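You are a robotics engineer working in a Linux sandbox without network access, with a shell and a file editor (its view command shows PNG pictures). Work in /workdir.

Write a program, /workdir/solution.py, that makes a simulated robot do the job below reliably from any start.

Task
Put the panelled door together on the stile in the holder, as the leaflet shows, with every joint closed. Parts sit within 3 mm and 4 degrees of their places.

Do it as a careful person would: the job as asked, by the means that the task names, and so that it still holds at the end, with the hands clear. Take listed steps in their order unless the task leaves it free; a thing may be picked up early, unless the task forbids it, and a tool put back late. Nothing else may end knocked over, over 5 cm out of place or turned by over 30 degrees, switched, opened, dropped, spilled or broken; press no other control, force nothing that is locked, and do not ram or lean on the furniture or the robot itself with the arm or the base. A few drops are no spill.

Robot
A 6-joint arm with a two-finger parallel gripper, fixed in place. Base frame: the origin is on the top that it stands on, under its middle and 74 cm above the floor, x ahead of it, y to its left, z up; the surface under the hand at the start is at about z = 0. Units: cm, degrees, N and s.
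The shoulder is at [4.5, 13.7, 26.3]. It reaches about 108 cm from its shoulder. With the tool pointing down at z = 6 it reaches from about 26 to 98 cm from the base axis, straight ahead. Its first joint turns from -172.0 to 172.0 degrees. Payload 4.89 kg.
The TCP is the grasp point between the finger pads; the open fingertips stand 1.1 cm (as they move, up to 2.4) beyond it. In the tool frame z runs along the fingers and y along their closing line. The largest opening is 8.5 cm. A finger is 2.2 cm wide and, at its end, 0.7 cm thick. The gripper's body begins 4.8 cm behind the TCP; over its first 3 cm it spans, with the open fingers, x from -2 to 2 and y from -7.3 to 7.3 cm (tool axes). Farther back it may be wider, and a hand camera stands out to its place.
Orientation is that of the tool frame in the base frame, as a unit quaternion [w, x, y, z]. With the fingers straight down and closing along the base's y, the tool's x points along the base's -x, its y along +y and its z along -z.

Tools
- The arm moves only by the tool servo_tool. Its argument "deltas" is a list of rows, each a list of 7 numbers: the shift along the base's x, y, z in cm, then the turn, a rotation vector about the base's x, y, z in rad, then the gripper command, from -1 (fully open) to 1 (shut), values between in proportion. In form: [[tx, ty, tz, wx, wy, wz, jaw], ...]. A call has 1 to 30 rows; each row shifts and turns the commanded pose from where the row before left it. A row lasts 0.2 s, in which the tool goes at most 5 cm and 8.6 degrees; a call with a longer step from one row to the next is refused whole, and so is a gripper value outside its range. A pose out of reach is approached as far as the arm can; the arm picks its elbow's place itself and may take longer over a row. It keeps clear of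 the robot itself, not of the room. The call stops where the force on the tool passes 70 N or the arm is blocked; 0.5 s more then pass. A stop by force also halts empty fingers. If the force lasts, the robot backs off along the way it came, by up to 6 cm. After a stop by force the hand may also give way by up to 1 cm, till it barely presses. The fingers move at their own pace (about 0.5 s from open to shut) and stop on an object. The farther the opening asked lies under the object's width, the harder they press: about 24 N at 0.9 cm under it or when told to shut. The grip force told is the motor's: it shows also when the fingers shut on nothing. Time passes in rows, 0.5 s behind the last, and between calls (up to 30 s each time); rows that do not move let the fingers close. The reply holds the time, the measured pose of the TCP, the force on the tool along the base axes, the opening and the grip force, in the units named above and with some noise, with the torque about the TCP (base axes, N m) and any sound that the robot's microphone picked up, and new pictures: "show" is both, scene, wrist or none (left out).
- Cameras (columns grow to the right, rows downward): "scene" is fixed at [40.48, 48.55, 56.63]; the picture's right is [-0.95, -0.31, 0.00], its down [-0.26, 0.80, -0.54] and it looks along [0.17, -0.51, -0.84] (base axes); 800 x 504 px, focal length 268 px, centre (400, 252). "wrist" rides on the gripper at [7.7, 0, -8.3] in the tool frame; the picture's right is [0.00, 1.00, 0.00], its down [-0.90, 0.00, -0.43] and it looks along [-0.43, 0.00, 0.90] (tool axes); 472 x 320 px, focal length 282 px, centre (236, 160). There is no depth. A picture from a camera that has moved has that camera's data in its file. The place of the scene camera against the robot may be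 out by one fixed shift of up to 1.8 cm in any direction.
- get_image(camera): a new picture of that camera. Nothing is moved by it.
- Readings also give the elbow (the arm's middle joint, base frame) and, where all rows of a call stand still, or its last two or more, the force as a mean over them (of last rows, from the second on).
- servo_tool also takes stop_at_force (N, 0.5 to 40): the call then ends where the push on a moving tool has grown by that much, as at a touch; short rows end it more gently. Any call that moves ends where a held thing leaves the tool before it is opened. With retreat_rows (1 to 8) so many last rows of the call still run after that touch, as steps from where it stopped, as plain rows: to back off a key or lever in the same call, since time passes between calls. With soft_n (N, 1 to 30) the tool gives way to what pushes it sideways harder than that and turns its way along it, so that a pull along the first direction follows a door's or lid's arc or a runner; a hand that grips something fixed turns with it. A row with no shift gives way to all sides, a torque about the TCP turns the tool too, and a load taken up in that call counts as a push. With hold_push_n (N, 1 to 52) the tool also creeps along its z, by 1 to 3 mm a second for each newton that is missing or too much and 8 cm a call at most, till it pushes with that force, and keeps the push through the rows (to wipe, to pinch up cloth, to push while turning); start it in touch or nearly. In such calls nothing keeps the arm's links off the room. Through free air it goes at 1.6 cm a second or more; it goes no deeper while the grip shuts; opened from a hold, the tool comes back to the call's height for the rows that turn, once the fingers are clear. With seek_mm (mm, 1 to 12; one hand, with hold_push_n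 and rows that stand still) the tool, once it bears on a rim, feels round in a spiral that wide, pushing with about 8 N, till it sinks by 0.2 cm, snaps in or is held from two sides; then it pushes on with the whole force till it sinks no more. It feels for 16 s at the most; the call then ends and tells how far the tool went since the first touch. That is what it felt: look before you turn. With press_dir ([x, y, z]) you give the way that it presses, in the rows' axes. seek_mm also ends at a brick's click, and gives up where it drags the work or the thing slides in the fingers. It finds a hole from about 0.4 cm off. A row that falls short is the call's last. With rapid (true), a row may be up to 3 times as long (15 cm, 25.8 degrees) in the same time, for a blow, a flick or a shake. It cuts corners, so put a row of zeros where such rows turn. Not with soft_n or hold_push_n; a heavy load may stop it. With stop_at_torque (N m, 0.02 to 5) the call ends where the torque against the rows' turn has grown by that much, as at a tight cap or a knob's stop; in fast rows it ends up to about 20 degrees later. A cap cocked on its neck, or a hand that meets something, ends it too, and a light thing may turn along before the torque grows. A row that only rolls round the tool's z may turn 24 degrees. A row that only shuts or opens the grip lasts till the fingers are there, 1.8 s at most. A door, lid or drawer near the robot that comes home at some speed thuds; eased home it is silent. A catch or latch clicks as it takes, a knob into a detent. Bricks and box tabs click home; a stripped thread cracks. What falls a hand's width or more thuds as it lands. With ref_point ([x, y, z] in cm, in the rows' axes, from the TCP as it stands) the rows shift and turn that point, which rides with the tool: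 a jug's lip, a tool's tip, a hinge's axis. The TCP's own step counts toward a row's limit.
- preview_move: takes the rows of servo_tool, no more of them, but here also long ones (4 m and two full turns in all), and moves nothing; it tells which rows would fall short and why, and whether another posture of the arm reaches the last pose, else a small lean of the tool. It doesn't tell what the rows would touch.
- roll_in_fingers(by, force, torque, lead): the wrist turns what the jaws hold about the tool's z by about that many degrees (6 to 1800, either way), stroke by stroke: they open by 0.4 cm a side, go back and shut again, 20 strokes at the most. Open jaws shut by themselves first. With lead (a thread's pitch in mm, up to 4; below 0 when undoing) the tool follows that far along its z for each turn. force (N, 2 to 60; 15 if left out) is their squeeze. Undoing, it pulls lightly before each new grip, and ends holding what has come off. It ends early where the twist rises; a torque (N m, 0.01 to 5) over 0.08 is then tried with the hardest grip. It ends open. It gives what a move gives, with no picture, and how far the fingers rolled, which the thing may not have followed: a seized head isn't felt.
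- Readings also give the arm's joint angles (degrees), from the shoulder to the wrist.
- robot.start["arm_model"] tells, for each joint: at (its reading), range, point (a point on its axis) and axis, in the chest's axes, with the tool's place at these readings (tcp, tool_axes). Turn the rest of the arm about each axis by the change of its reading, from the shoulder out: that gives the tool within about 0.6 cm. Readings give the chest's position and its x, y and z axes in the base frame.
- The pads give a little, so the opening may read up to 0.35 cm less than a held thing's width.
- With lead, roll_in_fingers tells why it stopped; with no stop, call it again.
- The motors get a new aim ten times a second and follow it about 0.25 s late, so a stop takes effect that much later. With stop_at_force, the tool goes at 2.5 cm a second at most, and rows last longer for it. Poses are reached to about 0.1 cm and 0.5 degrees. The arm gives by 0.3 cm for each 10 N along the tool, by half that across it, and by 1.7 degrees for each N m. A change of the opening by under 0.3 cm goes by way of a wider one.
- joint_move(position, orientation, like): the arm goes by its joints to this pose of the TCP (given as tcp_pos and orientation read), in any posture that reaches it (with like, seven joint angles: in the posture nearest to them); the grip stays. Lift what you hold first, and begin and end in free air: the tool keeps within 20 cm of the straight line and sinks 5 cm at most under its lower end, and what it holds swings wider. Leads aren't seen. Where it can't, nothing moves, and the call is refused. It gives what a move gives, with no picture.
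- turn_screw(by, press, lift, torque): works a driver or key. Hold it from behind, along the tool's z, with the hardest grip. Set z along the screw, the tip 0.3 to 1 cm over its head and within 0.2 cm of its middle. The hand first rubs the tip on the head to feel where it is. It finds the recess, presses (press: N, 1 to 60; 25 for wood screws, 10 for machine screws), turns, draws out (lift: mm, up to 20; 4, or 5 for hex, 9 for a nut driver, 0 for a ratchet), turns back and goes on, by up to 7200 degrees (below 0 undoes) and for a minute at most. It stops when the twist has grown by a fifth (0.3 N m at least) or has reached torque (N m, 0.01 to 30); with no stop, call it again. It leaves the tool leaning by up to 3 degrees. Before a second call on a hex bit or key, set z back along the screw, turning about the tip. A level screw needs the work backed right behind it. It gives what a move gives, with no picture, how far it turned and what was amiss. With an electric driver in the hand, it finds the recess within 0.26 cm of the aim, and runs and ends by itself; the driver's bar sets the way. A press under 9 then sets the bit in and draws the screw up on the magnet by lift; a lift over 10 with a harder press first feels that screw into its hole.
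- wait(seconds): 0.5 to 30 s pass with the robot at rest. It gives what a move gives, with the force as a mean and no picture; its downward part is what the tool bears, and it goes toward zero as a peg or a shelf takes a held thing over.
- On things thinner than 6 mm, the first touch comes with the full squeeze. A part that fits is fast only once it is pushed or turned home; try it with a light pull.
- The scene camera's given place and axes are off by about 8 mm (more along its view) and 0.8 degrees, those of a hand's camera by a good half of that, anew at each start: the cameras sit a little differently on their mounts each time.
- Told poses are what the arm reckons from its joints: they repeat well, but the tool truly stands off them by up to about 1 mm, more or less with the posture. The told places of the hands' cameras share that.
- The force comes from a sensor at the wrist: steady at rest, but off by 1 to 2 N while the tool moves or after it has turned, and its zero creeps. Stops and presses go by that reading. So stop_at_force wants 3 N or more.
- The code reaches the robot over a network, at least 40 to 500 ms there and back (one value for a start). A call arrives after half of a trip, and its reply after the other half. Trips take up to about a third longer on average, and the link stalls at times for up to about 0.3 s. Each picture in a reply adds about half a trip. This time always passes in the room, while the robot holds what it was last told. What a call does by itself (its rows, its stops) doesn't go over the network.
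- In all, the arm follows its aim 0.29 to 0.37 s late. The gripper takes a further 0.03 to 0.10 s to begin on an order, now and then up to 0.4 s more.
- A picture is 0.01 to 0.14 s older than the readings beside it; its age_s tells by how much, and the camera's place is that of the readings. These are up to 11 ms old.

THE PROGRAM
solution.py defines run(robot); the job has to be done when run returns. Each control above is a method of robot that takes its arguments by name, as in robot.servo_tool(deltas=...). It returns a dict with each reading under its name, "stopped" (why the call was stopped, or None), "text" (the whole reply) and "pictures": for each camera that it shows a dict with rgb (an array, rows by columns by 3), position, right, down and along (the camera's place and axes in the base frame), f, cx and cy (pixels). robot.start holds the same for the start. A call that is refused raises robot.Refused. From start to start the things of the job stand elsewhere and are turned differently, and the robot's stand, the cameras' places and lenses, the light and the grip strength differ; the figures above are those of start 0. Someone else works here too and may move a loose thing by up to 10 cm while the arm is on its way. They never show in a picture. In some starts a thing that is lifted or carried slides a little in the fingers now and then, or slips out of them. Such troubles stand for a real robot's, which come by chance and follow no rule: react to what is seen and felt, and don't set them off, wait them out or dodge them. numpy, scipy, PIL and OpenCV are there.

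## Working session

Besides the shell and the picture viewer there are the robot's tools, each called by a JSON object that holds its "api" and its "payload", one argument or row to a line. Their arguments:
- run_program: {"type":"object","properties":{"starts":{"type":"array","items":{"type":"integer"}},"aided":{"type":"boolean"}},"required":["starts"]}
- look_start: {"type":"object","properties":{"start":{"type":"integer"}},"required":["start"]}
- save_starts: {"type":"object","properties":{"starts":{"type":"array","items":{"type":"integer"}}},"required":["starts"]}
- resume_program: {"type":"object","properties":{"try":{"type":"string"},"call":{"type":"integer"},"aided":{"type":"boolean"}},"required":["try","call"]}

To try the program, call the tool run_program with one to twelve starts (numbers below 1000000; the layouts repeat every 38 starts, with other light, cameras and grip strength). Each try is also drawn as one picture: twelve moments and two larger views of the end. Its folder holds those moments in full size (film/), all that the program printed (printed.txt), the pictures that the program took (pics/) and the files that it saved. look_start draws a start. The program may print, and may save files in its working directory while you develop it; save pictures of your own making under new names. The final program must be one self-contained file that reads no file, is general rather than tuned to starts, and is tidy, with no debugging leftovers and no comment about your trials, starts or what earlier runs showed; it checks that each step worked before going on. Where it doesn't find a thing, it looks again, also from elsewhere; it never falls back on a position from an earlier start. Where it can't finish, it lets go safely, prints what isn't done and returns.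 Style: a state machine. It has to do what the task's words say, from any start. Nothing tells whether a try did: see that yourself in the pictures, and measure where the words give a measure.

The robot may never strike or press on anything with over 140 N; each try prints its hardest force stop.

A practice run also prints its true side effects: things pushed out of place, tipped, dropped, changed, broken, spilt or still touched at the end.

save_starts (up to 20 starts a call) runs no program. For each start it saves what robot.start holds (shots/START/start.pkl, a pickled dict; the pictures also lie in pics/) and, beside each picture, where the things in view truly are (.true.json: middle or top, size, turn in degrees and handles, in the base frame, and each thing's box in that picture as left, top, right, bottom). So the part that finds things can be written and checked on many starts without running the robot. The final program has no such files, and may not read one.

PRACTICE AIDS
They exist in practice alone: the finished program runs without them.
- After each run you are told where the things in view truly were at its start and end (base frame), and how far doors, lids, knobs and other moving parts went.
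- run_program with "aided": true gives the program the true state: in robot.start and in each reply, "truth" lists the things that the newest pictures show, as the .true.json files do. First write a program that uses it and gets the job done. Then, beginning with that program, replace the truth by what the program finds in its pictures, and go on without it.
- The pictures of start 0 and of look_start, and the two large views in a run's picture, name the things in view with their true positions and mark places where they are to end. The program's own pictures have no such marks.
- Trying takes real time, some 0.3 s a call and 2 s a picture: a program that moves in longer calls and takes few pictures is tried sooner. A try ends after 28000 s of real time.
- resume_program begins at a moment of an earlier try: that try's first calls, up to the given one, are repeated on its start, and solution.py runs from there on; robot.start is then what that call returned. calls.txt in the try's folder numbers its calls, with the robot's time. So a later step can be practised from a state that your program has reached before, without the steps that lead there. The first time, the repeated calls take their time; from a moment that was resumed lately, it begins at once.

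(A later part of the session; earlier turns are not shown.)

{"api": "run_program", "payload": {
  "starts": [528,575,564,586,577,584,574,539,502,511,519,521],
  "aided": true
}}

```text
start 528: the program ran to its end; ended at 1759 s after 745 calls; force stops 0; side effects: none; picture: runs/061_start528/film.png
truly, at the start (base frame, cm): door stile middle [51.0, -20.9, 1.0], turned -175.0 degrees; end rail middle [73.9, -24.3, 1.0], turned -180.0 degrees; end rail middle [87.8, -28.8, 1.0], turned 174.0 degrees; twin-grooved rail middle [80.3, -30.3, 1.0], turned 180.0 degrees; long walnut panel middle [14.0, -34.5, 8.6], turned 180.0 degrees; short walnut panel middle [14.0, -25.5, 8.6], turned 180.0 degrees; door stile middle [35.0, -41.9, 2.0], turned -175.0 degrees
truly, at the end (base frame, cm): door stile middle [51.0, -20.9, 1.0], turned -175.0 degrees; end rail middle [31.5, -29.3, 11.3], turned 0.0 degrees; end rail middle [62.5, -29.5, 11.2], turned 180.0 degrees; twin-grooved rail middle [43.5, -29.3, 11.3], turned 0.0 degrees; long walnut panel middle [36.6, -33.6, 6.0], turned 180.0 degrees; short walnut panel middle [14.0, -25.5, 8.6], turned 180.0 degrees; door stile middle [47.1, -29.9, 3.3], turned 180.0 degrees
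take: the stile slipped out of the fingers
join: the stile slipped out of the fingers
take: the rail slipped out of the fingers
join: the long panel slipped out of the fingers
join: the long panel slipped out of the fingers
feel_for_part: the long panel was not found
feel_for_part: the long panel was not found
feel_for_part: the long panel was not found
feel_for_part: the long panel was not found
feel_for_part: the long panel was not found
feel_for_part: the long panel was not found
feel_for_part: the long panel was not found
limit

start 575: the program ran to its end; ended at 1785 s after 690 calls; force stops 0; side effects: none; picture: runs/061_start575/film.png
truly, at the start (base frame, cm): door stile middle [37.4, 23.7, 1.0], turned -134.0 degrees; end rail middle [66.0, 29.3, 1.0], turned -147.0 degrees; end rail middle [80.5, 38.8, 1.0], turned -136.0 degrees; twin-grooved rail middle [66.3, 44.4, 1.0], turned -135.0 degrees; long walnut panel middle [27.2, -14.5, 8.6], turned -135.0 degrees; short walnut panel middle [20.9, -8.1, 8.6], turned -135.0 degrees; door stile middle [47.4, 12.0, 3.2], turned -135.0 degrees; leaflet middle [77.9, 5.7, 13.3], turned -139.0 degrees
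truly, at the end (base frame, cm): door stile middle [37.4, 23.7, 1.0], turned -134.0 degrees; end rail middle [36.4, 1.1, 11.2], turned 45.0 degrees; end rail middle [58.3, 23.0, 11.2], turned -135.0 degrees; twin-grooved rail middle [44.9, 9.6, 11.2], turned 45.0 degrees; long walnut panel middle [51.7, 16.4, 11.2], turned -135.0 degrees; short walnut panel middle [43.7, -7.0, 0.7], turned -134.0 degrees; door stile middle [47.3, 12.0, 3.2], turned -135.0 degrees; leaflet middle [77.9, 5.7, 13.3], turned -139.0 degrees
join: the rail does not find the groove
join: the long panel slipped out of the fingers
join: the short panel slipped out of the fingers
limit

start 564: the program ran to its end; ended at 1778 s after 719 calls; force stops 0; side effects: none; picture: runs/061_start564/film.png
truly, at the start (base frame, cm): door stile middle [37.5, -18.6, 1.0], turned 175.0 degrees; end rail middle [72.6, -22.7, 1.0], turned 178.0 degrees; end rail middle [91.5, -21.5, 1.0], turned 155.0 degrees; twin-grooved rail middle [80.9, -29.4, 1.0], turned 169.0 degrees; long walnut panel middle [14.0, -34.5, 8.6], turned -180.0 degrees; short walnut panel middle [14.0, -25.5, 8.6], turned -180.0 degrees; door stile middle [47.0, -30.0, 3.2], turned -180.0 degrees
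truly, at the end (base frame, cm): door stile middle [37.5, -18.6, 1.0], turned 175.0 degrees; end rail middle [31.5, -30.1, 11.2], turned 0.0 degrees; end rail middle [62.5, -30.0, 11.2], turned 180.0 degrees; twin-grooved rail middle [43.5, -30.1, 11.2], turned 180.0 degrees; long walnut panel middle [53.1, -30.0, 11.2], turned -180.0 degrees; short walnut panel middle [37.4, -30.1, 11.2], turned 0.0 degrees; door stile middle [47.0, -30.0, 3.2], turned 180.0 degrees
join: the long panel slipped out of the fingers
join: the short panel slipped out of the fingers
feel_for_part: the short panel was not found
feel_for_part: the short panel was not found
feel_for_part: the short panel was not found
feel_for_part: the short panel was not found
limit

start 586: the program ran to its end; ended at 1765 s after 700 calls; force stops 0; side effects: none; picture: runs/061_start586/film.png
truly, at the start (base frame, cm): door stile middle [44.8, -17.2, 1.0], turned -171.0 degrees; end rail middle [69.8, -18.3, 1.0], turned -150.0 degrees; end rail middle [90.5, -26.2, 1.0], turned 149.0 degrees; twin-grooved rail middle [80.2, -31.7, 1.0], turned -180.0 degrees; long walnut panel middle [14.0, -34.5, 8.6], turned -180.0 degrees; short walnut panel middle [14.0, -25.5, 8.6], turned -180.0 degrees; door stile middle [47.0, -30.0, 3.2], turned -180.0 degrees
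truly, at the end (base frame, cm): door stile middle [44.8, -17.2, 1.0], turned -171.0 degrees; end rail middle [31.5, -30.0, 11.2], turned 0.0 degrees; end rail middle [62.5, -30.0, 11.2], turned -180.0 degrees; twin-grooved rail middle [43.5, -30.0, 11.2], turned 180.0 degrees; long walnut panel middle [53.0, -30.1, 11.2], turned 180.0 degrees; short walnut panel middle [32.2, -15.6, 2.1], turned 109.0 degrees; door stile middle [47.0, -30.0, 3.2], turned 180.0 degrees
take: the long panel slipped out of the fingers
join: the short panel slipped out of the fingers
feel_for_part: the short panel was not found
feel_for_part: the short panel was not found
feel_for_part: the short panel was not found
limit

start 577: the program ran to its end; ended at 1841 s after 676 calls; force stops 0; side effects: door panel short was dropped, not set down; door panel long was dropped, not set down; picture: runs/061_start577/film.png
truly, at the start (base frame, cm): door stile middle [17.2, 37.2, 1.0], turned -105.0 degrees; end rail middle [27.1, 66.1, 1.0], turned -90.0 degrees; end rail middle [23.9, 85.2, 1.0], turned -83.0 degrees; twin-grooved rail middle [29.9, 72.8, 1.0], turned -94.0 degrees; long walnut panel middle [34.5, 9.0, 8.6], turned -90.0 degrees; short walnut panel middle [25.5, 9.0, 8.6], turned -90.0 degrees; door stile middle [39.1, 43.1, 2.0], turned 99.0 degrees
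truly, at the end (base frame, cm): door stile middle [17.1, 37.2, 1.0], turned -105.0 degrees; end rail middle [30.0, 26.5, 11.2], turned 90.0 degrees; end rail middle [30.0, 57.6, 11.2], turned -90.0 degrees; twin-grooved rail middle [30.0, 38.6, 11.2], turned -90.0 degrees; long walnut panel middle [30.1, 48.0, 11.2], turned -90.0 degrees; short walnut panel middle [14.6, 16.9, 2.0], turned 176.0 degrees; door stile middle [30.0, 42.1, 3.2], turned -90.0 degrees
join: the long panel slipped out of the fingers
join: the short panel slipped out of the fingers
feel_for_part: the short panel was not found
feel_for_part: the short panel was not found
feel_for_part: the short panel was not found
limit

start 584: the program ran to its end; ended at 1787 s after 688 calls; force stops 0; side effects: none; picture: runs/061_start584/film.png
truly, at the start (base frame, cm): door stile middle [38.4, -20.7, 1.0], turned -179.0 degrees; end rail middle [72.6, -26.0, 1.0], turned 174.0 degrees; end rail middle [89.7, -17.9, 1.0], turned -156.0 degrees; twin-grooved rail middle [80.9, -34.5, 1.0], turned -179.0 degrees; long walnut panel middle [14.0, -34.5, 8.6], turned 180.0 degrees; short walnut panel middle [14.0, -25.5, 8.6], turned 180.0 degrees; door stile middle [46.5, -37.3, 2.0], turned -9.0 degrees
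truly, at the end (base frame, cm): door stile middle [38.4, -20.7, 1.0], turned -179.0 degrees; end rail middle [31.5, -30.0, 11.2], turned 0.0 degrees; end rail middle [62.5, -30.1, 11.2], turned -179.0 degrees; twin-grooved rail middle [43.5, -30.1, 11.2], turned 180.0 degrees; long walnut panel middle [53.0, -30.1, 11.2], turned 180.0 degrees; short walnut panel middle [64.0, -18.5, 0.7], turned 15.0 degrees; door stile middle [47.0, -30.0, 3.2], turned 180.0 degrees; leaflet middle [80.6, -56.0, 13.3], turned 180.0 degrees
join: the rail slipped out of the fingers
join: the long panel slipped out of the fingers
join: the short panel slipped out of the fingers
limit

start 574: the program ran to its end; ended at 1771 s after 747 calls; force stops 0; side effects: none; picture: runs/061_start574/film.png
truly, at the start (base frame, cm): door stile middle [35.7, 19.4, 1.0], turned -153.0 degrees; end rail middle [67.2, 26.8, 1.0], turned -156.0 degrees; end rail middle [76.4, 45.6, 1.0], turned -140.0 degrees; twin-grooved rail middle [71.0, 40.9, 1.0], turned -131.0 degrees; long walnut panel middle [27.2, -14.5, 8.6], turned -135.0 degrees; short walnut panel middle [20.9, -8.1, 8.6], turned -135.0 degrees; door stile middle [47.4, 12.0, 3.2], turned -135.0 degrees
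truly, at the end (base frame, cm): door stile middle [35.7, 19.4, 1.0], turned -153.0 degrees; end rail middle [57.9, 23.4, 11.2], turned -135.0 degrees; end rail middle [36.0, 1.4, 11.2], turned 45.0 degrees; twin-grooved rail middle [44.3, 10.0, 11.3], turned 45.0 degrees; long walnut panel middle [47.1, 7.3, 6.2], turned -135.0 degrees; short walnut panel middle [20.9, -8.1, 8.6], turned -135.0 degrees; door stile middle [47.3, 12.1, 3.3], turned -135.0 degrees
join: the rail slipped out of the fingers
join: the rail slipped out of the fingers
join: the long panel slipped out of the fingers
feel_for_part: the long panel was not found
feel_for_part: the long panel was not found
feel_for_part: the long panel was not found
feel_for_part: the long panel was not found
feel_for_part: the long panel was not found
feel_for_part: the long panel was not found
limit

start 539: the program ran to its end; ended at 1757 s after 753 calls; force stops 0; side effects: none; picture: runs/061_start539/film.png
truly, at the start (base frame, cm): door stile middle [17.2, 37.2, 1.0], turned -105.0 degrees; end rail middle [27.1, 66.1, 1.0], turned -90.0 degrees; end rail middle [23.9, 85.2, 1.0], turned -83.0 degrees; twin-grooved rail middle [29.9, 72.8, 1.0], turned -94.0 degrees; long walnut panel middle [34.5, 9.0, 8.6], turned -90.0 degrees; short walnut panel middle [25.5, 9.0, 8.6], turned -90.0 degrees; door stile middle [39.1, 43.1, 2.0], turned 99.0 degrees
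truly, at the end (base frame, cm): door stile middle [17.2, 37.2, 1.0], turned -105.0 degrees; end rail middle [30.0, 26.5, 11.2], turned 90.0 degrees; end rail middle [30.1, 57.6, 11.2], turned -90.0 degrees; twin-grooved rail middle [30.1, 38.6, 11.2], turned -90.0 degrees; long walnut panel middle [30.1, 48.2, 11.2], turned -90.0 degrees; short walnut panel middle [46.1, 24.0, 0.7], turned 55.0 degrees; door stile middle [30.1, 42.1, 3.2], turned -90.0 degrees
take: stopped in row 5: the force on the tool changed by as much as was asked; the commanded pose now lies on the row's line, as far along as the tool got
join: the long panel slipped out of the fingers
join: the short panel slipped out of the fingers
limit

start 502: the program ran to its end; ended at 1763 s after 740 calls; force stops 0; side effects: none; picture: runs/061_start502/film.png
truly, at the start (base frame, cm): door stile middle [34.9, 15.9, 1.0], turned -121.0 degrees; end rail middle [53.8, 37.7, 1.0], turned -137.0 degrees; end rail middle [70.5, 50.8, 1.0], turned -165.0 degrees; twin-grooved rail middle [64.4, 36.7, 1.0], turned -139.0 degrees; long walnut panel middle [27.2, -14.5, 8.6], turned -135.0 degrees; short walnut panel middle [20.9, -8.1, 8.6], turned -135.0 degrees; door stile middle [52.3, 3.7, 2.0], turned -144.0 degrees
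truly, at the end (base frame, cm): door stile middle [47.4, 12.0, 3.2], turned -135.0 degrees; end rail middle [36.4, 1.1, 11.2], turned 45.0 degrees; end rail middle [58.4, 23.0, 11.2], turned -135.0 degrees; twin-grooved rail middle [44.9, 9.6, 11.2], turned 45.0 degrees; long walnut panel middle [34.7, -29.2, 0.7], turned -142.0 degrees; short walnut panel middle [20.9, -8.1, 8.6], turned -135.0 degrees; door stile middle [51.4, 5.9, 1.0], turned -133.0 degrees
take: the stile slipped out of the fingers
take: the stile slipped out of the fingers
join: the long panel slipped out of the fingers
limit

start 511: the program ran to its end; ended at 1671 s after 826 calls; force stops 0; side effects: door panel short was dropped, not set down; door panel long was dropped, not set down; picture: runs/061_start511/film.png
truly, at the start (base frame, cm): door stile middle [15.6, 41.9, 1.0], turned -73.0 degrees; end rail middle [30.4, 72.0, 1.0], turned -96.0 degrees; end rail middle [19.5, 89.1, 1.0], turned -68.0 degrees; twin-grooved rail middle [24.0, 79.1, 1.0], turned -85.0 degrees; long walnut panel middle [34.5, 14.0, 8.6], turned -90.0 degrees; short walnut panel middle [25.5, 14.0, 8.6], turned -90.0 degrees; door stile middle [30.0, 47.0, 3.2], turned -90.0 degrees
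truly, at the end (base frame, cm): door stile middle [15.6, 41.9, 1.0], turned -73.0 degrees; end rail middle [30.1, 31.5, 11.2], turned 90.0 degrees; end rail middle [30.1, 62.6, 11.2], turned -89.0 degrees; twin-grooved rail middle [30.1, 43.6, 11.2], turned -90.0 degrees; long walnut panel middle [30.1, 53.0, 11.2], turned -90.0 degrees; short walnut panel middle [30.1, 37.6, 11.2], turned -90.0 degrees; door stile middle [30.1, 47.1, 3.2], turned -90.0 degrees
join: the long panel slipped out of the fingers
join: the long panel does not find its way in
join: the short panel slipped out of the fingers
The door is together, and every joint was felt closed.

start 519: the program ran to its end; ended at 1847 s after 832 calls; force stops 0; side effects: none; picture: runs/061_start519/film.png
truly, at the start (base frame, cm): door stile middle [38.9, 21.6, 1.0], turned -120.0 degrees; end rail middle [67.2, 28.1, 1.0], turned -134.0 degrees; end rail middle [80.7, 40.3, 1.0], turned -111.0 degrees; twin-grooved rail middle [70.4, 37.5, 1.0], turned -136.0 degrees; long walnut panel middle [27.2, -14.5, 8.6], turned -135.0 degrees; short walnut panel middle [20.9, -8.1, 8.6], turned -135.0 degrees; door stile middle [55.2, 8.3, 2.0], turned -144.0 degrees; leaflet middle [83.8, 12.1, 13.3], turned -138.0 degrees
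truly, at the end (base frame, cm): door stile middle [38.9, 21.6, 1.0], turned -120.0 degrees; end rail middle [36.4, 1.0, 11.2], turned 45.0 degrees; end rail middle [58.3, 22.9, 11.2], turned -135.0 degrees; twin-grooved rail middle [44.9, 9.5, 11.2], turned 45.0 degrees; long walnut panel middle [51.6, 16.1, 11.2], turned -135.0 degrees; short walnut panel middle [24.7, -5.6, 10.0], turned -130.0 degrees; door stile middle [47.4, 12.0, 3.2], turned -135.0 degrees
join: the long panel slipped out of the fingers
join: the short panel slipped out of the fingers
feel_for_part: the short panel was not found
feel_for_part: the short panel was not found
feel_for_part: the short panel was not found
feel_for_part: the short panel was not found
feel_for_part: the short panel was not found
limit

start 521: the program ran to its end; ended at 1772 s after 718 calls; force stops 0; side effects: door panel long was dropped, not set down; door panel short was dropped, not set down; picture: runs/061_start521/film.png
truly, at the start (base frame, cm): door stile middle [17.3, 47.6, 1.0], turned -73.0 degrees; end rail middle [18.6, 72.3, 1.0], turned -86.0 degrees; end rail middle [24.9, 88.9, 1.0], turned -105.0 degrees; twin-grooved rail middle [25.9, 79.8, 1.0], turned -83.0 degrees; long walnut panel middle [34.5, 14.0, 8.6], turned -90.0 degrees; short walnut panel middle [25.5, 14.0, 8.6], turned -90.0 degrees; door stile middle [30.0, 47.0, 3.2], turned -90.0 degrees
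truly, at the end (base frame, cm): door stile middle [17.3, 47.6, 1.0], turned -73.0 degrees; end rail middle [30.0, 31.5, 11.2], turned 90.0 degrees; end rail middle [30.0, 62.5, 11.2], turned -91.0 degrees; twin-grooved rail middle [30.0, 43.5, 11.2], turned -90.0 degrees; long walnut panel middle [30.0, 53.0, 11.2], turned -90.0 degrees; short walnut panel middle [41.2, 54.9, 0.7], turned -96.0 degrees; door stile middle [30.0, 47.0, 3.2], turned -90.0 degrees; leaflet middle [53.1, 83.9, 13.3], turned -85.0 degrees
join: the rail slipped out of the fingers
join: the rail slipped out of the fingers
join: the long panel slipped out of the fingers
join: the short panel slipped out of the fingers
limit
```

```bash
cd /workdir; grep -l leant runs/061*/trace.txt
```

```text
(no output)
```

```bash
cd /workdir && wc -l src/*.py && ls && ls dev && ls runs 2>/dev/null | tail -20
```

```text
   144 src/a_head.py
    88 src/b_parts.py
   186 src/c_kin.py
   121 src/d_arm.py
   203 src/e_vision.py
   171 src/f_find.py
   128 src/g_bench.py
   228 src/h_hand.py
   264 src/i_survey.py
   247 src/j_join.py
   143 src/k_rescue.py
   273 src/l_job.py
  2196 total
dev
pics
runs
shots
solution.py
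src
src_bak_021
src_bak_031
src_bak_038
src_bak_040
src_bak_043
src_bak_053
start0
view
b.sh
base.py
build.sh
d.sh
dbg.py
dims.py
ed.py
final.sh
l.sh
list.py
mont.py
ov.py
plans.sh
r.sh
rec.py
s.sh
show.py
slides.py
t_askew.py
t_cal.py
t_cal2.py
t_cal3.py
t_cams.py
t_close.py
t_col.py
t_fake.py
t_find.py
t_fit.py
t_go.py
t_groove.py
t_hold.py
t_mort.py
t_pan.py
t_plan.py
t_rack.py
t_rz.py
t_scene.py
t_scoop.py
t_self.py
t_self2.py
t_self3.py
t_stand.py
t_surv.py
t_wal.py
t_why.py
t_why2.py
tr.sh
truthutil.py
where.py
x_101.py
x_collect.py
x_cross.py
x_drop.py
x_few.py
x_force.py
x_fore.py
x_grip.py
x_mort.py
x_pdrop.py
x_play.py
x_prev.py
x_proto.py
x_run.py
x_scoop.py
x_self.py
x_swing.py
x_thick.py
x_win.py
059_start528
059_start566
059_start575
059_start577
059_start584
059_start586
059_start595
060_start101
061_start502
061_start511
061_start519
061_start521
061_start528
061_start539
061_start564
061_start574
061_start575
061_start577
061_start584
061_start586
```

```bash
cd /workdir && cat src/l_job.py
```

```text
# ---------------------------------------------------------------------------------------------
# The job
# ---------------------------------------------------------------------------------------------

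ATTEMPTS = 16
HOME = (-0.5, 0.28)  # how far above its place the top of a part may be felt


@dataclass
class Method:
    """How a kind of part is joined."""
    join: callable
    stroke: tuple  # from and to which height above its place it is lowered
    grasps: tuple  # the depths, leans and shifts of its grasps
    press_at: tuple  # where along it the fingertips press it home
    regrip: tuple  # how deep it is gripped again if it stands high, and along which axis it is then worked
    aside: float = 0.0  # how far along that axis from its place the joining leaves it


@dataclass
class Step:
    """One part of the leaflet, with its place in the door's frame and the half turns that it may have there."""
    name: str
    shape: Shape
    place: tuple
    turns: str
    method: Method


STILE_LEANS = (0, 15, -15, 30, -30, 38, 45, 52)
RAIL_LEANS = (45, 37, 53, 30, 60, 22, 15, -30, -22, -15)
INTO_HOLDER = Method(Joiner.first_stile, (7, 0), ((1.75,), STILE_LEANS, (0, 2, -2, 5, -5, 8, -8)), (0, 15, -15), (1.5, EX))
INTO_MORTISE = Method(Joiner.rail, (5, 0), ((1.75,), RAIL_LEANS, (0, 2, -2)), (0,), (4, EX))
INTO_GROOVES = Method(Joiner.panel, (18, 0), ((5,), (0, 15, -15, 22, 30), (0, 1.5, -1.5)), (0,), (5, EY))
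ONTO_TENONS = Method(Joiner.closing_stile, (5, 2.2), ((1.1,), STILE_LEANS, (-2.5, -5, -8, 7.5)),
                     (MIDDLE_MORTISE, END_MORTISE, -END_MORTISE), (2, EX), -0.25)
STEPS = [
    Step("first stile", STILE, (0, 0, 0), "-", INTO_HOLDER),
    Step("middle rail", RAIL, (MIDDLE_MORTISE, 0, 8), "-xyz", INTO_MORTISE),
    Step("end rail by the short panel", RAIL, (END_MORTISE, 0, 8), "yz", INTO_MORTISE),
    Step("end rail by the long panel", RAIL, (-END_MORTISE, 0, 8), "-x", INTO_MORTISE),
    Step("long panel", LONG_PANEL, (-6, 0, 7.95), "-xyz", INTO_GROOVES),
    Step("short panel", SHORT_PANEL, (9.5, 0, 7.95), "-xyz", INTO_GROOVES),
    Step("closing stile", STILE, (0, 0, 16), "x", ONTO_TENONS),
]


class Job:
    """A state machine. Each state is a method that returns the next one; Trouble in a state leads to recover.

    find_holder -> survey -> choose -> take -> join -> press -> choose ... -> withdraw
    Parts that lie badly go from choose through rearrange, scoop or upend.
    """

    def __init__(self, robot):
        self.bench = Bench()
        self.hand = Hand(robot, self.bench)
        self.surveyor, self.rescuer = Surveyor(self.hand), Rescuer(self.hand)
        self.step = self.part = self.plan = None
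        self.aside = 0.0
        self.origins = {}
        self.checked = set()
        self.attempts = collections.Counter()

    def run(self):
        state = self.find_holder
        while state:
            debug_state(self, state)
            try:
                state = state()
            except Trouble as trouble:
                print(f"{state.__name__}: {trouble}")
                debug("TROUBLE", trouble)
                state = None if state == self.withdraw else self.again(self.recover)
        left = [step.name for step in STEPS if step.name not in self.checked]
        print(f"Not done: {', '.join(left)}." if left else "The door is together, and every joint was felt closed.")

    def again(self, state):
        """The given state, unless the next part has taken too many attempts."""
        self.attempts[len(self.bench.fitted)] += 1
        return state if self.attempts[len(self.bench.fitted)] < ATTEMPTS else self.withdraw

    @property
    def goals(self):
        bench = self.bench
        door = shifted(bench.holder @ HALF_TURN["z"], SEAT * UP) if bench.door is None else bench.door
        return [door @ pose(place=self.step.place) @ HALF_TURN.get(turn, np.eye(4)) for turn in self.step.turns]

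    def plan_for(self, part, start=None):
        method = self.step.method
        return self.hand.plan_transfer(part, grasps_for(part, *method.grasps), self.goals, method.stroke, start)

    def candidates(self):
        """The loose parts that are, or may be, the one for this step, each read as far as it can be."""
        step, surveyor = self.step, self.surveyor
        if step.shape is RAIL:
            twin = step.name == "middle rail"
            return [rail for rail in surveyor.read_rails() if not rail.read or rail.grooves[-1] == twin]
        if step.shape is STILE:
            stiles = [stile for stile in self.bench.loose_of(STILE) if not stile.lies_flat] or self.bench.loose_of(STILE)
            for stile in stiles:
                surveyor.read_stile(stile)
            return stiles
        surveyor.look_in_rack()
        return self.bench.loose_of(step.shape)

    def find_holder(self):
        self.surveyor.find_holder()
        self.surveyor.find_leaflet()
        return self.survey

    def survey(self):
        self.surveyor.survey()
        return self.choose

    def choose(self):
        """Picks the next step of the leaflet, the part for it, and the way to get that part."""
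        bench = self.bench
        self.step = next((step for step in STEPS if step.name not in self.checked), None)
        self.part = max((part for part in bench.loose if part.askew), key=lambda part: part.place[2], default=None)
        if self.step is None:
            return self.withdraw
        if self.part:
            self.plan = self.part.shape is self.step.shape and self.part.shape in PANELS and self.plan_for(self.part)
            return self.take if self.plan else self.rearrange
        if self.step.name in bench.fitted:
            return self.press
        lost = self.step.name in self.origins and bench.missing(self.step.shape)
        parts = [] if lost else self.candidates()
        if not parts:
            return self.feel_for_part
        self.part = min(parts, key=lambda part: (not part.read, np.linalg.norm(part.place)))
        if self.part.shape in PANELS and self.part.lies_flat:
            return self.scoop
        if self.step is STEPS[0] and self.part.lies_flat and self.part.read:
            return self.upend
        options = [(part, self.plan_for(part)) for part in parts if part.read or part.shape in PANELS]
        options = [(part, plan) for part, plan in options if plan]
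        if not options:
            return self.rearrange
        self.part, self.plan = min(options, key=lambda option: option[1].cost)
        return self.take

    def rearrange(self):
        """Moves a part that lies askew, cannot be read or cannot be taken straight to the door."""
        part, rescuer = self.part, self.rescuer
        if part.shape in PANELS:
            moved = part.askew and rescuer.drag_clear(part)
        elif part.shape is STILE and not part.lies_flat and (self.bench.fitted or not (part.read or part.askew)):
            moved = rescuer.relay(part, roll=45)
        else:
            moved = rescuer.relay(part, lambda spot: not part.read or self.plan_for(part, spot)) or rescuer.drag_clear(part)
        if not moved:
            raise Trouble(f"the arm cannot get at the {part.shape.name}")
        return self.again(self.survey)

    def scoop(self):
        self.plan = self.rescuer.raise_panel(self.part, self.goals, self.step.method.stroke)
        return self.join if self.plan else self.again(self.survey)

    def upend(self):
        for stile in self.bench.loose_of(STILE):
            self.part, self.plan = stile, stile.read and self.rescuer.upend(stile, self.goals, self.step.method.stroke)
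            if self.plan:
                return self.take
        if not any(self.rescuer.relay(stile) for stile in self.bench.loose_of(STILE)):
            raise Trouble("the arm cannot get at a stile")
        return self.again(self.survey)

    def feel_for_part(self):
        """A part that is nowhere to be seen may have slipped into its place."""
        step = self.step
        if step.name in self.origins:
            excess = Joiner(self.hand, self.goals[0]).press(step.shape, 0, start=step.method.stroke[0])
            if excess > HOME[0]:
                self.bench.fitted[step.name] = Part(step.shape, shifted(self.goals[0], excess * UP))
                return self.press
        raise Trouble(f"the {step.name} was not found")

    def take(self):
        """Picks the part up. A panel that has dropped back into the rack may stand high, so its top is felt first."""
        part = self.part
        if part.shape in PANELS and self.step.name in self.origins and not part.askew:
            part.pose = shifted(part.pose, max(Joiner(self.hand, part.pose).press(part.shape, 0, force=3), 0) * UP)
        self.origins[self.step.name] = part.pose
        self.hand.take(part, self.plan)
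        return self.join

    def join(self):
        self.step.method.join(Joiner(self.hand, self.plan.goal, self.plan.setting))
        self.bench.fitted[self.step.name] = Part(self.step.shape, shifted(self.plan.goal, UP))
        self.aside = self.step.method.aside
        return self.press

    def press(self):
        """Presses the set part home, and feels by its height that its joints are closed."""
        bench, step, goal = self.bench, self.step, self.goals[0]
        joiner, (first, *others) = Joiner(self.hand, goal), step.method.press_at
        for attempt in range(3):
            excess = joiner.press(step.shape, first)
            debug_pose(joiner, "pressed")
            if excess < HOME[0]:
                del bench.fitted[step.name]
                raise Trouble(f"the {step.name} is not in its place")
            if excess < HOME[1] and all(HOME[0] < joiner.press(step.shape, x) < HOME[1] for x in others):
                bench.fitted[step.name].pose = goal
                return self.accept
            if attempt < 2 and excess >= HOME[1]:
                slant = joiner.slant(step.shape, others[-1], first) if attempt and others else 0
                aside, self.aside = self.aside, 0
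                joiner.work_home(excess, slant, aside, *step.method.regrip)
        if step.shape is STILE:
            bench.fitted[step.name].pose = shifted(goal, excess * UP)
            return self.again(self.take_off)
        raise Trouble(f"the {step.name} does not go home")

    def take_off(self):
        """A stile that does not go home is laid on the bench, to be read and set afresh."""
        print(f"the {self.step.name} does not go home and is taken off again")
        self.part = self.bench.fitted.pop(self.step.name)
        self.part.askew = True
        self.bench.loose.append(self.part)
        return self.rearrange

    def accept(self):
        """Ticks off a step. The first stile, as it is seen in the holder, gives the places of all other parts."""
        if self.step is STEPS[0]:
            stile = self.bench.fitted[self.step.name]
            self.surveyor.read_stile(stile)
            if not stile.read:
                raise Trouble("the stile in the holder cannot be read")
            self.bench.door = stile.pose
        self.checked.add(self.step.name)
        self.hand.tried.clear()
        return self.choose

    def put_back(self):
        """Lifts the held part clear of the door and lays it where it came from, or in the open."""
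        hand, part = self.hand, self.hand.held
        hand.arm.relax()
        clear = self.goals[0][2, 3] + self.step.method.stroke[0] + 2
        hand.arm.line(shifted(hand.arm.aim, max(clear - hand.carried[2, 3], 1) * UP), pace=0.5)
        hand.check(None)
        origin = self.origins[self.step.name] if part.shape in PANELS else part.pose
        hand.lay(next(iter(self.bench.free_spots(part, 3, 15)), origin) if part.askew else origin)

    def recover(self):
        """Frees the hand, and looks over the bench again."""
        hand, arm = self.hand, self.hand.arm
        if hand.held:
            self.put_back()
        elif arm.jaw > -1:
            arm.open_to(arm.gap + 1)
            arm.line(arm.aim @ pose(place=-6 * UP), pace=1.0)
        for name in self.origins.keys() - self.checked:
            self.bench.fitted.pop(name, None)
        return self.survey if self.bench.holder is not None else self.find_holder

    def withdraw(self):
        """Sets down whatever is still held, and takes the hand up and away."""
        hand = self.hand
        if hand.held:
            with contextlib.suppress(Trouble):
                self.put_back()
        if hand.held:
            hand.touch(-hand.carried[2, 3] * UP, 5, pace=0.3)
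            hand.release()
        hand.arm.open_to(max(hand.arm.gap + 1, 3))
        hand.arm.line(shifted(hand.arm.aim, np.clip(40 - hand.arm.aim[2, 3], 0, 15) * UP))


def run(robot):
    Job(robot).run()
```

```bash
cd /workdir && cat src/a_head.py src/b_parts.py src/d_arm.py src/g_bench.py
```

```text
"""Puts a panelled door together on the stile in the holder.

The order is the leaflet's: stile, twin-grooved rail, end rails, panels, closing stile.
Lengths are in cm, angles in degrees and forces in N; a pose is a 4 x 4 matrix in the base frame.
"""
import collections
import contextlib
import copy
import itertools
from dataclasses import dataclass, field

import cv2
import numpy as np
from scipy.ndimage import gaussian_filter1d
from scipy.optimize import least_squares
from scipy.spatial import KDTree
from scipy.spatial.transform import Rotation


class Trouble(Exception):
    """A step did not work; the state machine decides what follows."""


# ---------------------------------------------------------------------------------------------
# Geometry
# ---------------------------------------------------------------------------------------------

EX, EY, UP = np.eye(3)


def unit(v):
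    return np.asarray(v, float) / np.linalg.norm(v, axis=-1, keepdims=True)


def level(v):
    """The horizontal direction of a vector."""
    return unit([v[0], v[1], 0.0])


def heading(degrees):
    return np.array([np.cos(np.radians(degrees)), np.sin(np.radians(degrees)), 0.0])


def to_and_fro(step, count):
    """0, +step, -step, +2 step, -2 step and so on."""
    return [0.0] + [side * step * n for n in range(1, count + 1) for side in (1, -1)]


def rotation(axis, degrees):
    """The rotation matrix (or matrices, for many angles) about an axis."""
    return Rotation.from_rotvec(np.multiply.outer(np.radians(degrees), unit(axis))).as_matrix()


def pose(axes=np.eye(3), place=(0, 0, 0)):
    result = np.eye(4)
    result[:3, :3], result[:3, 3] = axes, place
    return result


def axes_from(z, x):
    """Axes with the given z, and x as near to the given one as it can be."""
    z = unit(z)
    x = unit(x - z * np.dot(x, z))
    return np.column_stack([x, np.cross(z, x), z])


def apply(frame, points):
    return np.asarray(points, float) @ frame[:3, :3].T + frame[:3, 3]


def inverse(frame):
    return pose(frame[:3, :3].T, -frame[:3, :3].T @ frame[:3, 3])


def shifted(frame, by):
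    return pose(frame[:3, :3], frame[:3, 3] + by)


def turned(frame, axis, degrees, about):
    turn = rotation(axis, degrees)
    return pose(turn @ frame[:3, :3], about + turn @ (frame[:3, 3] - about))


def stepped(frame, step):
    """A pose after a shift and a turn about its own origin, both given in the base axes; or many of each."""
    result = np.array(frame, float)
    result[..., :3, :3] = Rotation.from_rotvec(step[..., 3:]).as_matrix() @ frame[..., :3, :3]
    result[..., :3, 3] += step[..., :3]
    return result


def step_between(start, end):
    turn = Rotation.from_matrix(end[:3, :3] @ start[:3, :3].T).as_rotvec()
    return np.r_[end[:3, 3] - start[:3, 3], turn]


def remoteness(start, end):
    """A measure of the way between two poses, in which 4 degrees count as much as 1 cm."""
    return np.linalg.norm(step_between(start, end) * [1, 1, 1, 14, 14, 14])


def upright(frame):
    """A pose's axes, turned by the least that makes one of them vertical."""
    index = np.abs(frame[2, :3]).argmax()
    tilt = np.cross(frame[:3, index] * np.sign(frame[2, index]), UP)
    return rotation(tilt + 1e-12 * EX, np.degrees(np.arcsin(np.linalg.norm(tilt)))) @ frame[:3, :3]


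@dataclass
class Box:
    pose: np.ndarray
    half: np.ndarray
    padding: float = 0.0

    def placed(self, frame):
        return Box(frame @ self.pose, self.half, self.padding)

    def distance(self, points):
        """Signed distance of points from the box."""
        outside = np.abs(apply(inverse(self.pose), points)) - self.half
        return np.linalg.norm(np.maximum(outside, 0), axis=-1) + np.minimum(outside.max(-1), 0) - self.padding

    def hides(self, points, eye):
        """Which of the lines of sight from the eye to the points pass through the box."""
        to_box = inverse(self.pose)
        start = apply(to_box, eye)
        ray = apply(to_box, points) - start
        ray = np.where(np.abs(ray) < 1e-9, 1e-9, ray)
        a, b = (-self.half - start) / ray, (self.half - start) / ray
        enter, leave = np.minimum(a, b).max(-1), np.maximum(a, b).min(-1)
        return (enter < leave) & (leave > 0) & (enter < 0.995)

    def spheres(self):
        """Rows of (x, y, z, radius) that fill the box."""
        radius = self.half.min()
        spans = [np.linspace(-h, h, 1 + int(np.ceil(h - 1e-6))) for h in self.half - radius]
        centres = apply(self.pose, list(itertools.product(*spans)))
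        return np.c_[centres, np.full(len(centres), radius)]


def box(centre, half, padding=0.0):
    return Box(pose(place=centre), np.array(half, float), padding)


# ---------------------------------------------------------------------------------------------
# The parts. In a part's own frame x runs along the stiles, y through the door and z up the rails.
# ---------------------------------------------------------------------------------------------

GROOVE_DEPTH, MIDDLE_MORTISE, END_MORTISE, PANEL_HEIGHT = 0.8, 3.5, 15.5, 13.5
EDGE = np.dtype([("point", float, 3), ("outward", float, 3), ("facing", float, 3), ("side", int)])


def outline(centre, u, v, hole=False, sides=(0, 1, 2, 3)):
    """Sample points on the sides (+u, -u, +v, -v) of a rectangle that faces along u x v.

    "outward" leads from the light side of an edge to its dark side: off a face, or into a hole.
    """
    result = []
    for side in sides:
        across, along = [(u, v), (-u, v), (v, u), (-v, u)][side]
        length = np.linalg.norm(along)
        reach = max(1 - 0.4 / length, 0.3)
        samples = np.zeros(int(np.clip(5 * length, 4, 36)), EDGE)
        samples["point"] = centre + across + np.outer(np.linspace(-reach, reach, len(samples)), along)
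        samples["outward"] = unit(-across if hole else across)
        samples["facing"] = unit(np.cross(u, v))
        result.append(samples)
    return result


class Shape:
    """A rigid thing: the boxes that it fills and the edges by which it is recognised."""

    def __init__(self, name, boxes, sides):
        self.name, self.boxes = name, boxes
        self.filling = np.vstack([part.spheres() for part in boxes] or [np.zeros((0, 4))])
        self.edges = np.concatenate(sides)
        self.edges["side"] = np.repeat(np.arange(len(sides)), [len(side) for side in sides])

    def at(self, frame):
        return [part.placed(frame) for part in self.boxes]


def rail_shape():
    sides = []
    for face in (1, -1):
        sides += outline(face * EY, 6 * UP, 2 * face * EX) + outline(2 * face * EX, face * EY, 6 * UP)
        for end in (1, -1):
            sides += outline(0.33 * face * EY + 7.2 * end * UP, 0.8 * end * UP, 1.2 * face * end * EX, sides=(0, 2, 3))
    return Shape("rail", [box([0, 0, 0], [2, 1, 6]), box([0, 0, 0], [1.2, 0.33, 8])], sides)


def stile_shape():
    sides = outline(EY, 2 * UP, 17.5 * EX) + outline(-EY, 17.5 * EX, 2 * UP)
    sides += outline(2 * UP, 17.5 * EX, EY) + outline(-2 * UP, EY, 17.5 * EX)
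    sides += outline(2 * UP, 16.72 * EX, 0.36 * EY, hole=True)
    sides += outline((2 - GROOVE_DEPTH) * UP + MIDDLE_MORTISE * EX, 1.22 * EX, 0.36 * EY, hole=True, sides=(0, 1))
    return Shape("stile", [box([0, 0, 0], [17.5, 1, 2])], sides)


def panel_shape(name, half_width):
    sides = outline(6.75 * UP, half_width * EX, 0.25 * EY)
    for face in (1, -1):
        sides += outline(0.25 * face * EY + UP, 5.7 * UP, half_width * face * EX, sides=(2, 3))
    return Shape(name, [box([0, 0, 0], [half_width, 0.2, 6.7]), box([0, 0, 0], [half_width - 2, 0.7, 4.7])], sides)


def finger_shape():
    """The dark pads of the open fingers, in the tool frame."""
    sides = []
    for side in (1, -1):
        sides += outline(np.array([0, 4.26 * side, -0.5]), 1.6 * UP, -1.1 * side * EX, True, (0, 2 + (side < 0)))
        sides += outline(np.array([0, 4.39 * side, -0.5]), 1.6 * UP, -1.1 * side * EX, True, (2 + (side > 0),))
    return Shape("fingers", [], sides)


RAIL, STILE, FINGERS = rail_shape(), stile_shape(), finger_shape()
LONG_PANEL, SHORT_PANEL = panel_shape("long panel", 8.2), panel_shape("short panel", 4.7)
PANELS = (LONG_PANEL, SHORT_PANEL)
RACK, PANEL_IN_RACK = box([0, 0, 1.6], [6, 7.5, 1.6]), 8.55
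LEAFLET_PAGE = pose(rotation(EX, -27), [0, -2.9, 13.25])
LEAFLET = [Box(LEAFLET_PAGE, np.array([21.5, 1, 15.3])),
           Box(pose(rotation(EX, 12.5), [0, 6.7, 13.25]), np.array([21.5, 1, 14]))]
HOLDER_TOP, SEAT = 3.0, 3.2
HOLDER_RIM = outline(HOLDER_TOP * UP, 20 * EX, 3.6 * EY)
HOLDER = Shape("holder", [box([0, 0, 1.5], [20, 3.6, 1.5])], HOLDER_RIM)
EMPTY_HOLDER = Shape("empty holder", HOLDER.boxes,
                     HOLDER_RIM + outline(HOLDER_TOP * UP, 17.55 * EX, 1.06 * EY, hole=True))
FILLED_HOLDER = Shape("holder with its stile", HOLDER.boxes + STILE.at(pose(place=SEAT * UP)),
                      HOLDER_RIM + outline((SEAT + 2) * UP, 16.72 * EX, 0.36 * EY, hole=True))


# ---------------------------------------------------------------------------------------------
# Moving the arm
# ---------------------------------------------------------------------------------------------

SENSOR_BACK = 14.0
FELL_SHORT = "the arm does not reach its pose"


def between(start, end, pace):
    """Poses, one a row, on the straight way from start to end."""
    step = step_between(start, end)
    count = 1 + int(max(np.linalg.norm(step[:3]) / pace, np.linalg.norm(step[3:]) / min(0.1, pace / 12)))
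    return [stepped(start, step * (row + 1) / count) for row in range(count)]


def eased(count):
    """Shares of a move for so many rows, starting and ending gently."""
    speeds = np.minimum(np.minimum(np.arange(count), np.arange(count)[::-1]) + 1, 3)
    return np.cumsum(speeds) / speeds.sum()


class Arm:
    """Sends rows to the robot and keeps track of the commanded pose and the last reading."""

    def __init__(self, robot):
        self.robot = robot
        self.kinematics = Kinematics(robot.start)
        self.reading = robot.start
        self.aim = self.tool
        self.jaw = -1.0

    @property
    def tool(self):
        return pose(Rotation.from_quat(np.roll(self.reading["orientation"], -1)).as_matrix(), self.reading["tcp_pos"])

    @property
    def joints(self):
        return np.delete(np.array(self.reading["joint angles"], float), 2)

    @property
    def gap(self):
        return self.reading["finger_gap"]

    @property
    def sensor(self):
        return apply(self.tool, -SENSOR_BACK * UP)

    @property
    def force(self):
        return np.array(self.reading.get("mean force", self.reading["wrist_force"]))

    @property
    def torque(self):
        """The torque (N cm) about the wrist's sensor, where the force reading's drift does not enter it."""
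        return 100 * np.array(self.reading["moment"]) + np.cross(SENSOR_BACK * self.tool[:3, 2], self.reading["wrist_force"])

    def send(self, poses, **options):
        """Goes through the poses, one a row. Returns why the arm stopped short, or None."""
        for first in range(0, len(poses), 30):
            chunk = list(poses[first:first + 30])
            rows = [[*step_between(a, b).tolist(), self.jaw] for a, b in zip([self.aim] + chunk, chunk)]
            try:
                self.reading = self.robot.servo_tool(deltas=rows, **options)
            except self.robot.Refused as refusal:
                raise Trouble(f"a move was refused: {refusal}") from refusal
            stopped = self.reading["stopped"] or (FELL_SHORT if "out of reach" in self.reading["text"] else None)
            self.aim = self.tool if stopped else chunk[-1]
            if stopped:
                return stopped
        return None

    def line(self, goal, pace=2.0, rest=0, **options):
        """Goes straight to a pose at so many cm a row. Returns why the arm stopped short, or None."""
        return self.send(between(self.aim, goal, pace) + [goal] * rest, **options)

    def touch(self, shift, force, pace):
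        """Shifts the tool till it meets something, which it then rests against. Returns whether it did."""
        start, way = self.aim, unit(shift)
        stopped = self.line(shifted(start, shift), pace, stop_at_force=force)
        if stopped:
            self.aim = shifted(start, way * np.dot(self.tool[:3, 3] - start[:3, 3], way))
        return bool(stopped)

    def wipe(self, goal, force):
        """Goes to a pose, but for its height, while pressing down."""
        for _ in range(20):
            rows = between(self.aim, shifted(goal, (self.aim[2, 3] - goal[2, 3]) * UP), 0.3)
            stopped = self.send(rows[:30], hold_push_n=force, press_dir=[0, 0, -1])
            self.aim = shifted(self.aim, (self.tool[2, 3] - self.aim[2, 3]) * UP)
            if len(rows) <= 30 and not stopped:
                break

    def follow(self, route, pace):
        """Goes through joint waypoints. Returns why the arm stopped short, or None."""
        rows = []
        for a, b in zip(route, route[1:]):
            for count in itertools.count(1 + int(np.abs(b - a).max() / (2.2 * pace))):
                tools = self.kinematics.chain(a + np.outer(np.r_[0, eased(count)], b - a))[0]
                steps = np.array([step_between(*pair) for pair in zip(tools, tools[1:])])
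                if np.linalg.norm(steps.reshape(-1, 2, 3) * [[1], [34]], axis=2).max() < pace:
                    rows.extend(tools[1:])
                    break
        stopped = self.send(between(self.aim, rows[0], pace) + rows[1:] + rows[-1:])
        self.aim = self.tool
        return stopped or (FELL_SHORT if np.abs(self.joints - route[-1]).max() > 15 else None)

    def set_gap(self, gap):
        self.jaw = float(np.clip(1 - 2 * gap / FULL_GAP, -1, 1))

    def open_to(self, gap):
        before = self.jaw
        self.set_gap(gap)
        if self.jaw != before:
            self.send([self.aim] * 4)

    def relax(self):
        """Lets the tool give way till nothing strains it."""
        self.send([self.aim] * 8, soft_n=2)
        self.aim = self.tool


# ---------------------------------------------------------------------------------------------
# What is known about the bench
# ---------------------------------------------------------------------------------------------

HALF_TURN = {name: pose(rotation(axis, 180)) for name, axis in zip("xyz", np.eye(3))}
KIT = {STILE: 2, RAIL: 3, LONG_PANEL: 1, SHORT_PANEL: 1}
BENCH_TOP = (65, 40)
BACKSTOP_GAP = 0.6


@dataclass(eq=False)
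class Part:
    """A rail's grooves are noted by side (+1 or -1 along its x); a part is "read" once its frame is certain,
    and "askew" if it leans or lies on something."""
    shape: Shape
    pose: np.ndarray
    askew: bool = False
    read: bool = False
    grooves: dict = field(default_factory=dict)

    @property
    def place(self):
        return self.pose[:3, 3]

    @property
    def boxes(self):
        return self.shape.at(self.pose)

    @property
    def up(self):
        """The direction in the part's own frame, along one of its axes, that points most nearly upward."""
        return np.round(upright(self.pose)[2])

    @property
    def lies_flat(self):
        return bool(self.up[1])

    @property
    def half_height(self):
        return max(np.abs(self.up) @ solid.half for solid in self.shape.boxes)


class Bench:
    """The holder's frame has x along the holder and y toward the robot's side; the door's x points to the short panel."""

    def __init__(self):
        self.holder = self.door = self.leaflet = self.rack = None
        self.loose = []
        self.fitted = {}
        self.surveyed = False

    def set_holder(self, frame):
        facing_robot = np.dot(frame[:2, 1], frame[:2, 3]) < 0
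        self.holder = frame if facing_robot else frame @ HALF_TURN["z"]

    def point(self, *places):
        return apply(self.holder, places)

    def carries(self, points, margin=0.0):
        """Which of the points are over the bench top."""
        return (np.abs(apply(inverse(self.holder), points)[..., :2]) < np.subtract(BENCH_TOP, margin)).all(-1)

    def loose_of(self, shape):
        return [part for part in self.loose if part.shape is shape]

    def missing(self, shape):
        """Whether a part of this shape has yet to be found."""
        return sum(part.shape is shape for part in [*self.loose, *self.fitted.values()]) < KIT[shape]

    def brown_things(self, without=None):
        """The boxes of the parts and of the leaflet, on all of which there may be the colour of walnut."""
        boxes = [solid for part in [*self.loose, *self.fitted.values()] if part is not without for solid in part.boxes]
        return boxes + ([] if self.leaflet is None else [board.placed(self.leaflet) for board in LEAFLET])

    def solids(self, without=None):
        """The boxes of everything that has been found on the bench."""
        return HOLDER.at(self.holder) + ([] if self.rack is None else [RACK.placed(self.rack)]) + self.brown_things(without)

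    def gaps(self, part, frames):
        """How far each sphere of a part would be from all other things, and from the bench's edge, in each pose."""
        frames, spheres = np.asarray(frames), part.shape.filling
        points = spheres[:, :3] @ frames[:, :3, :3].transpose(0, 2, 1) + frames[:, None, :3, 3]
        to_edge = (BENCH_TOP - np.abs(apply(inverse(self.holder), points)[..., :2])).min(-1)
        return np.min([to_edge] + [solid.distance(points) for solid in self.solids(part) + STAND], axis=0) - spheres[:, 3]

    def room(self, part):
        return self.gaps(part, [part.pose]).min()

    def resting(self, part, place, turn=0):
        """The pose of a part that rests on the bench at a place, the same way up as now."""
        return pose(rotation(UP, turn) @ upright(part.pose), [*place[:2], self.holder[2, 3] + part.half_height])

    def free_spots(self, part, room, turn):
        """Poses in which a part would rest with so much room round it, turned by up to so much; the nearest first."""
        trials = np.random.default_rng(0).uniform((-50, -32, -turn), (50, 32, turn), (1500, 3))
        spots = np.array([self.resting(part, apply(self.holder, [x, y, 0]), angle) for x, y, angle in trials])
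        return sorted(spots[self.gaps(part, spots).min(1) > room], key=lambda spot: np.linalg.norm(spot[:3, 3] - part.place))

    def hindrance(self, part, start, end):
        """A measure of how much a part runs into things if it slides straight from one pose to another; 0 if not at all."""
        start = self.resting(Part(part.shape, start), start[:3, 3])
        overlap = np.maximum(0.2 - self.gaps(part, [start] + between(start, end, 1.5)), 0).sum(1)
        return max((overlap - 1.3 * np.minimum.accumulate(overlap)).max() - 0.1, 0)

    def backstops(self, panel):
        """Poses in which a flat panel has its lower edge just before a side of the holder or of the rack."""
        spots = []
        for block, angle in itertools.product([*HOLDER.at(self.holder), RACK.placed(self.rack)], range(0, 360, 90)):
            out, aside = heading(angle), heading(angle + 90)
            reach = np.abs(aside) @ block.half - 4
            for shift in np.linspace(-reach, reach, max(1 + int(reach), 0)):
                place = (np.abs(out) @ block.half + PANEL_HEIGHT / 2 + BACKSTOP_GAP) * out + shift * aside
                spots.append(block.pose @ pose(axes_from(out, aside), place + (0.7 - block.half[2]) * UP))
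        return [spot for spot, gaps in zip(spots, self.gaps(panel, spots)) if gaps.min() > 0.2]

    def obstacles(self, without=None):
        """What the arm keeps off: the bench, the things on it, and the unseen room behind them."""
        boxes = [box([0, 0, -50], [300, 300, 50])]
        if self.holder is None:
            return boxes
        unseen = [box([0, -89, 0], [300, 50, 300])]
        if self.leaflet is None:
            unseen.append(box([0, -28, 0], [70, 20, 27]))
        if not self.surveyed:
            unseen.append(box([0, 0, 0], [70, 40, 16]))
        return boxes + self.solids(without) + [space.placed(self.holder) for space in unseen]
```

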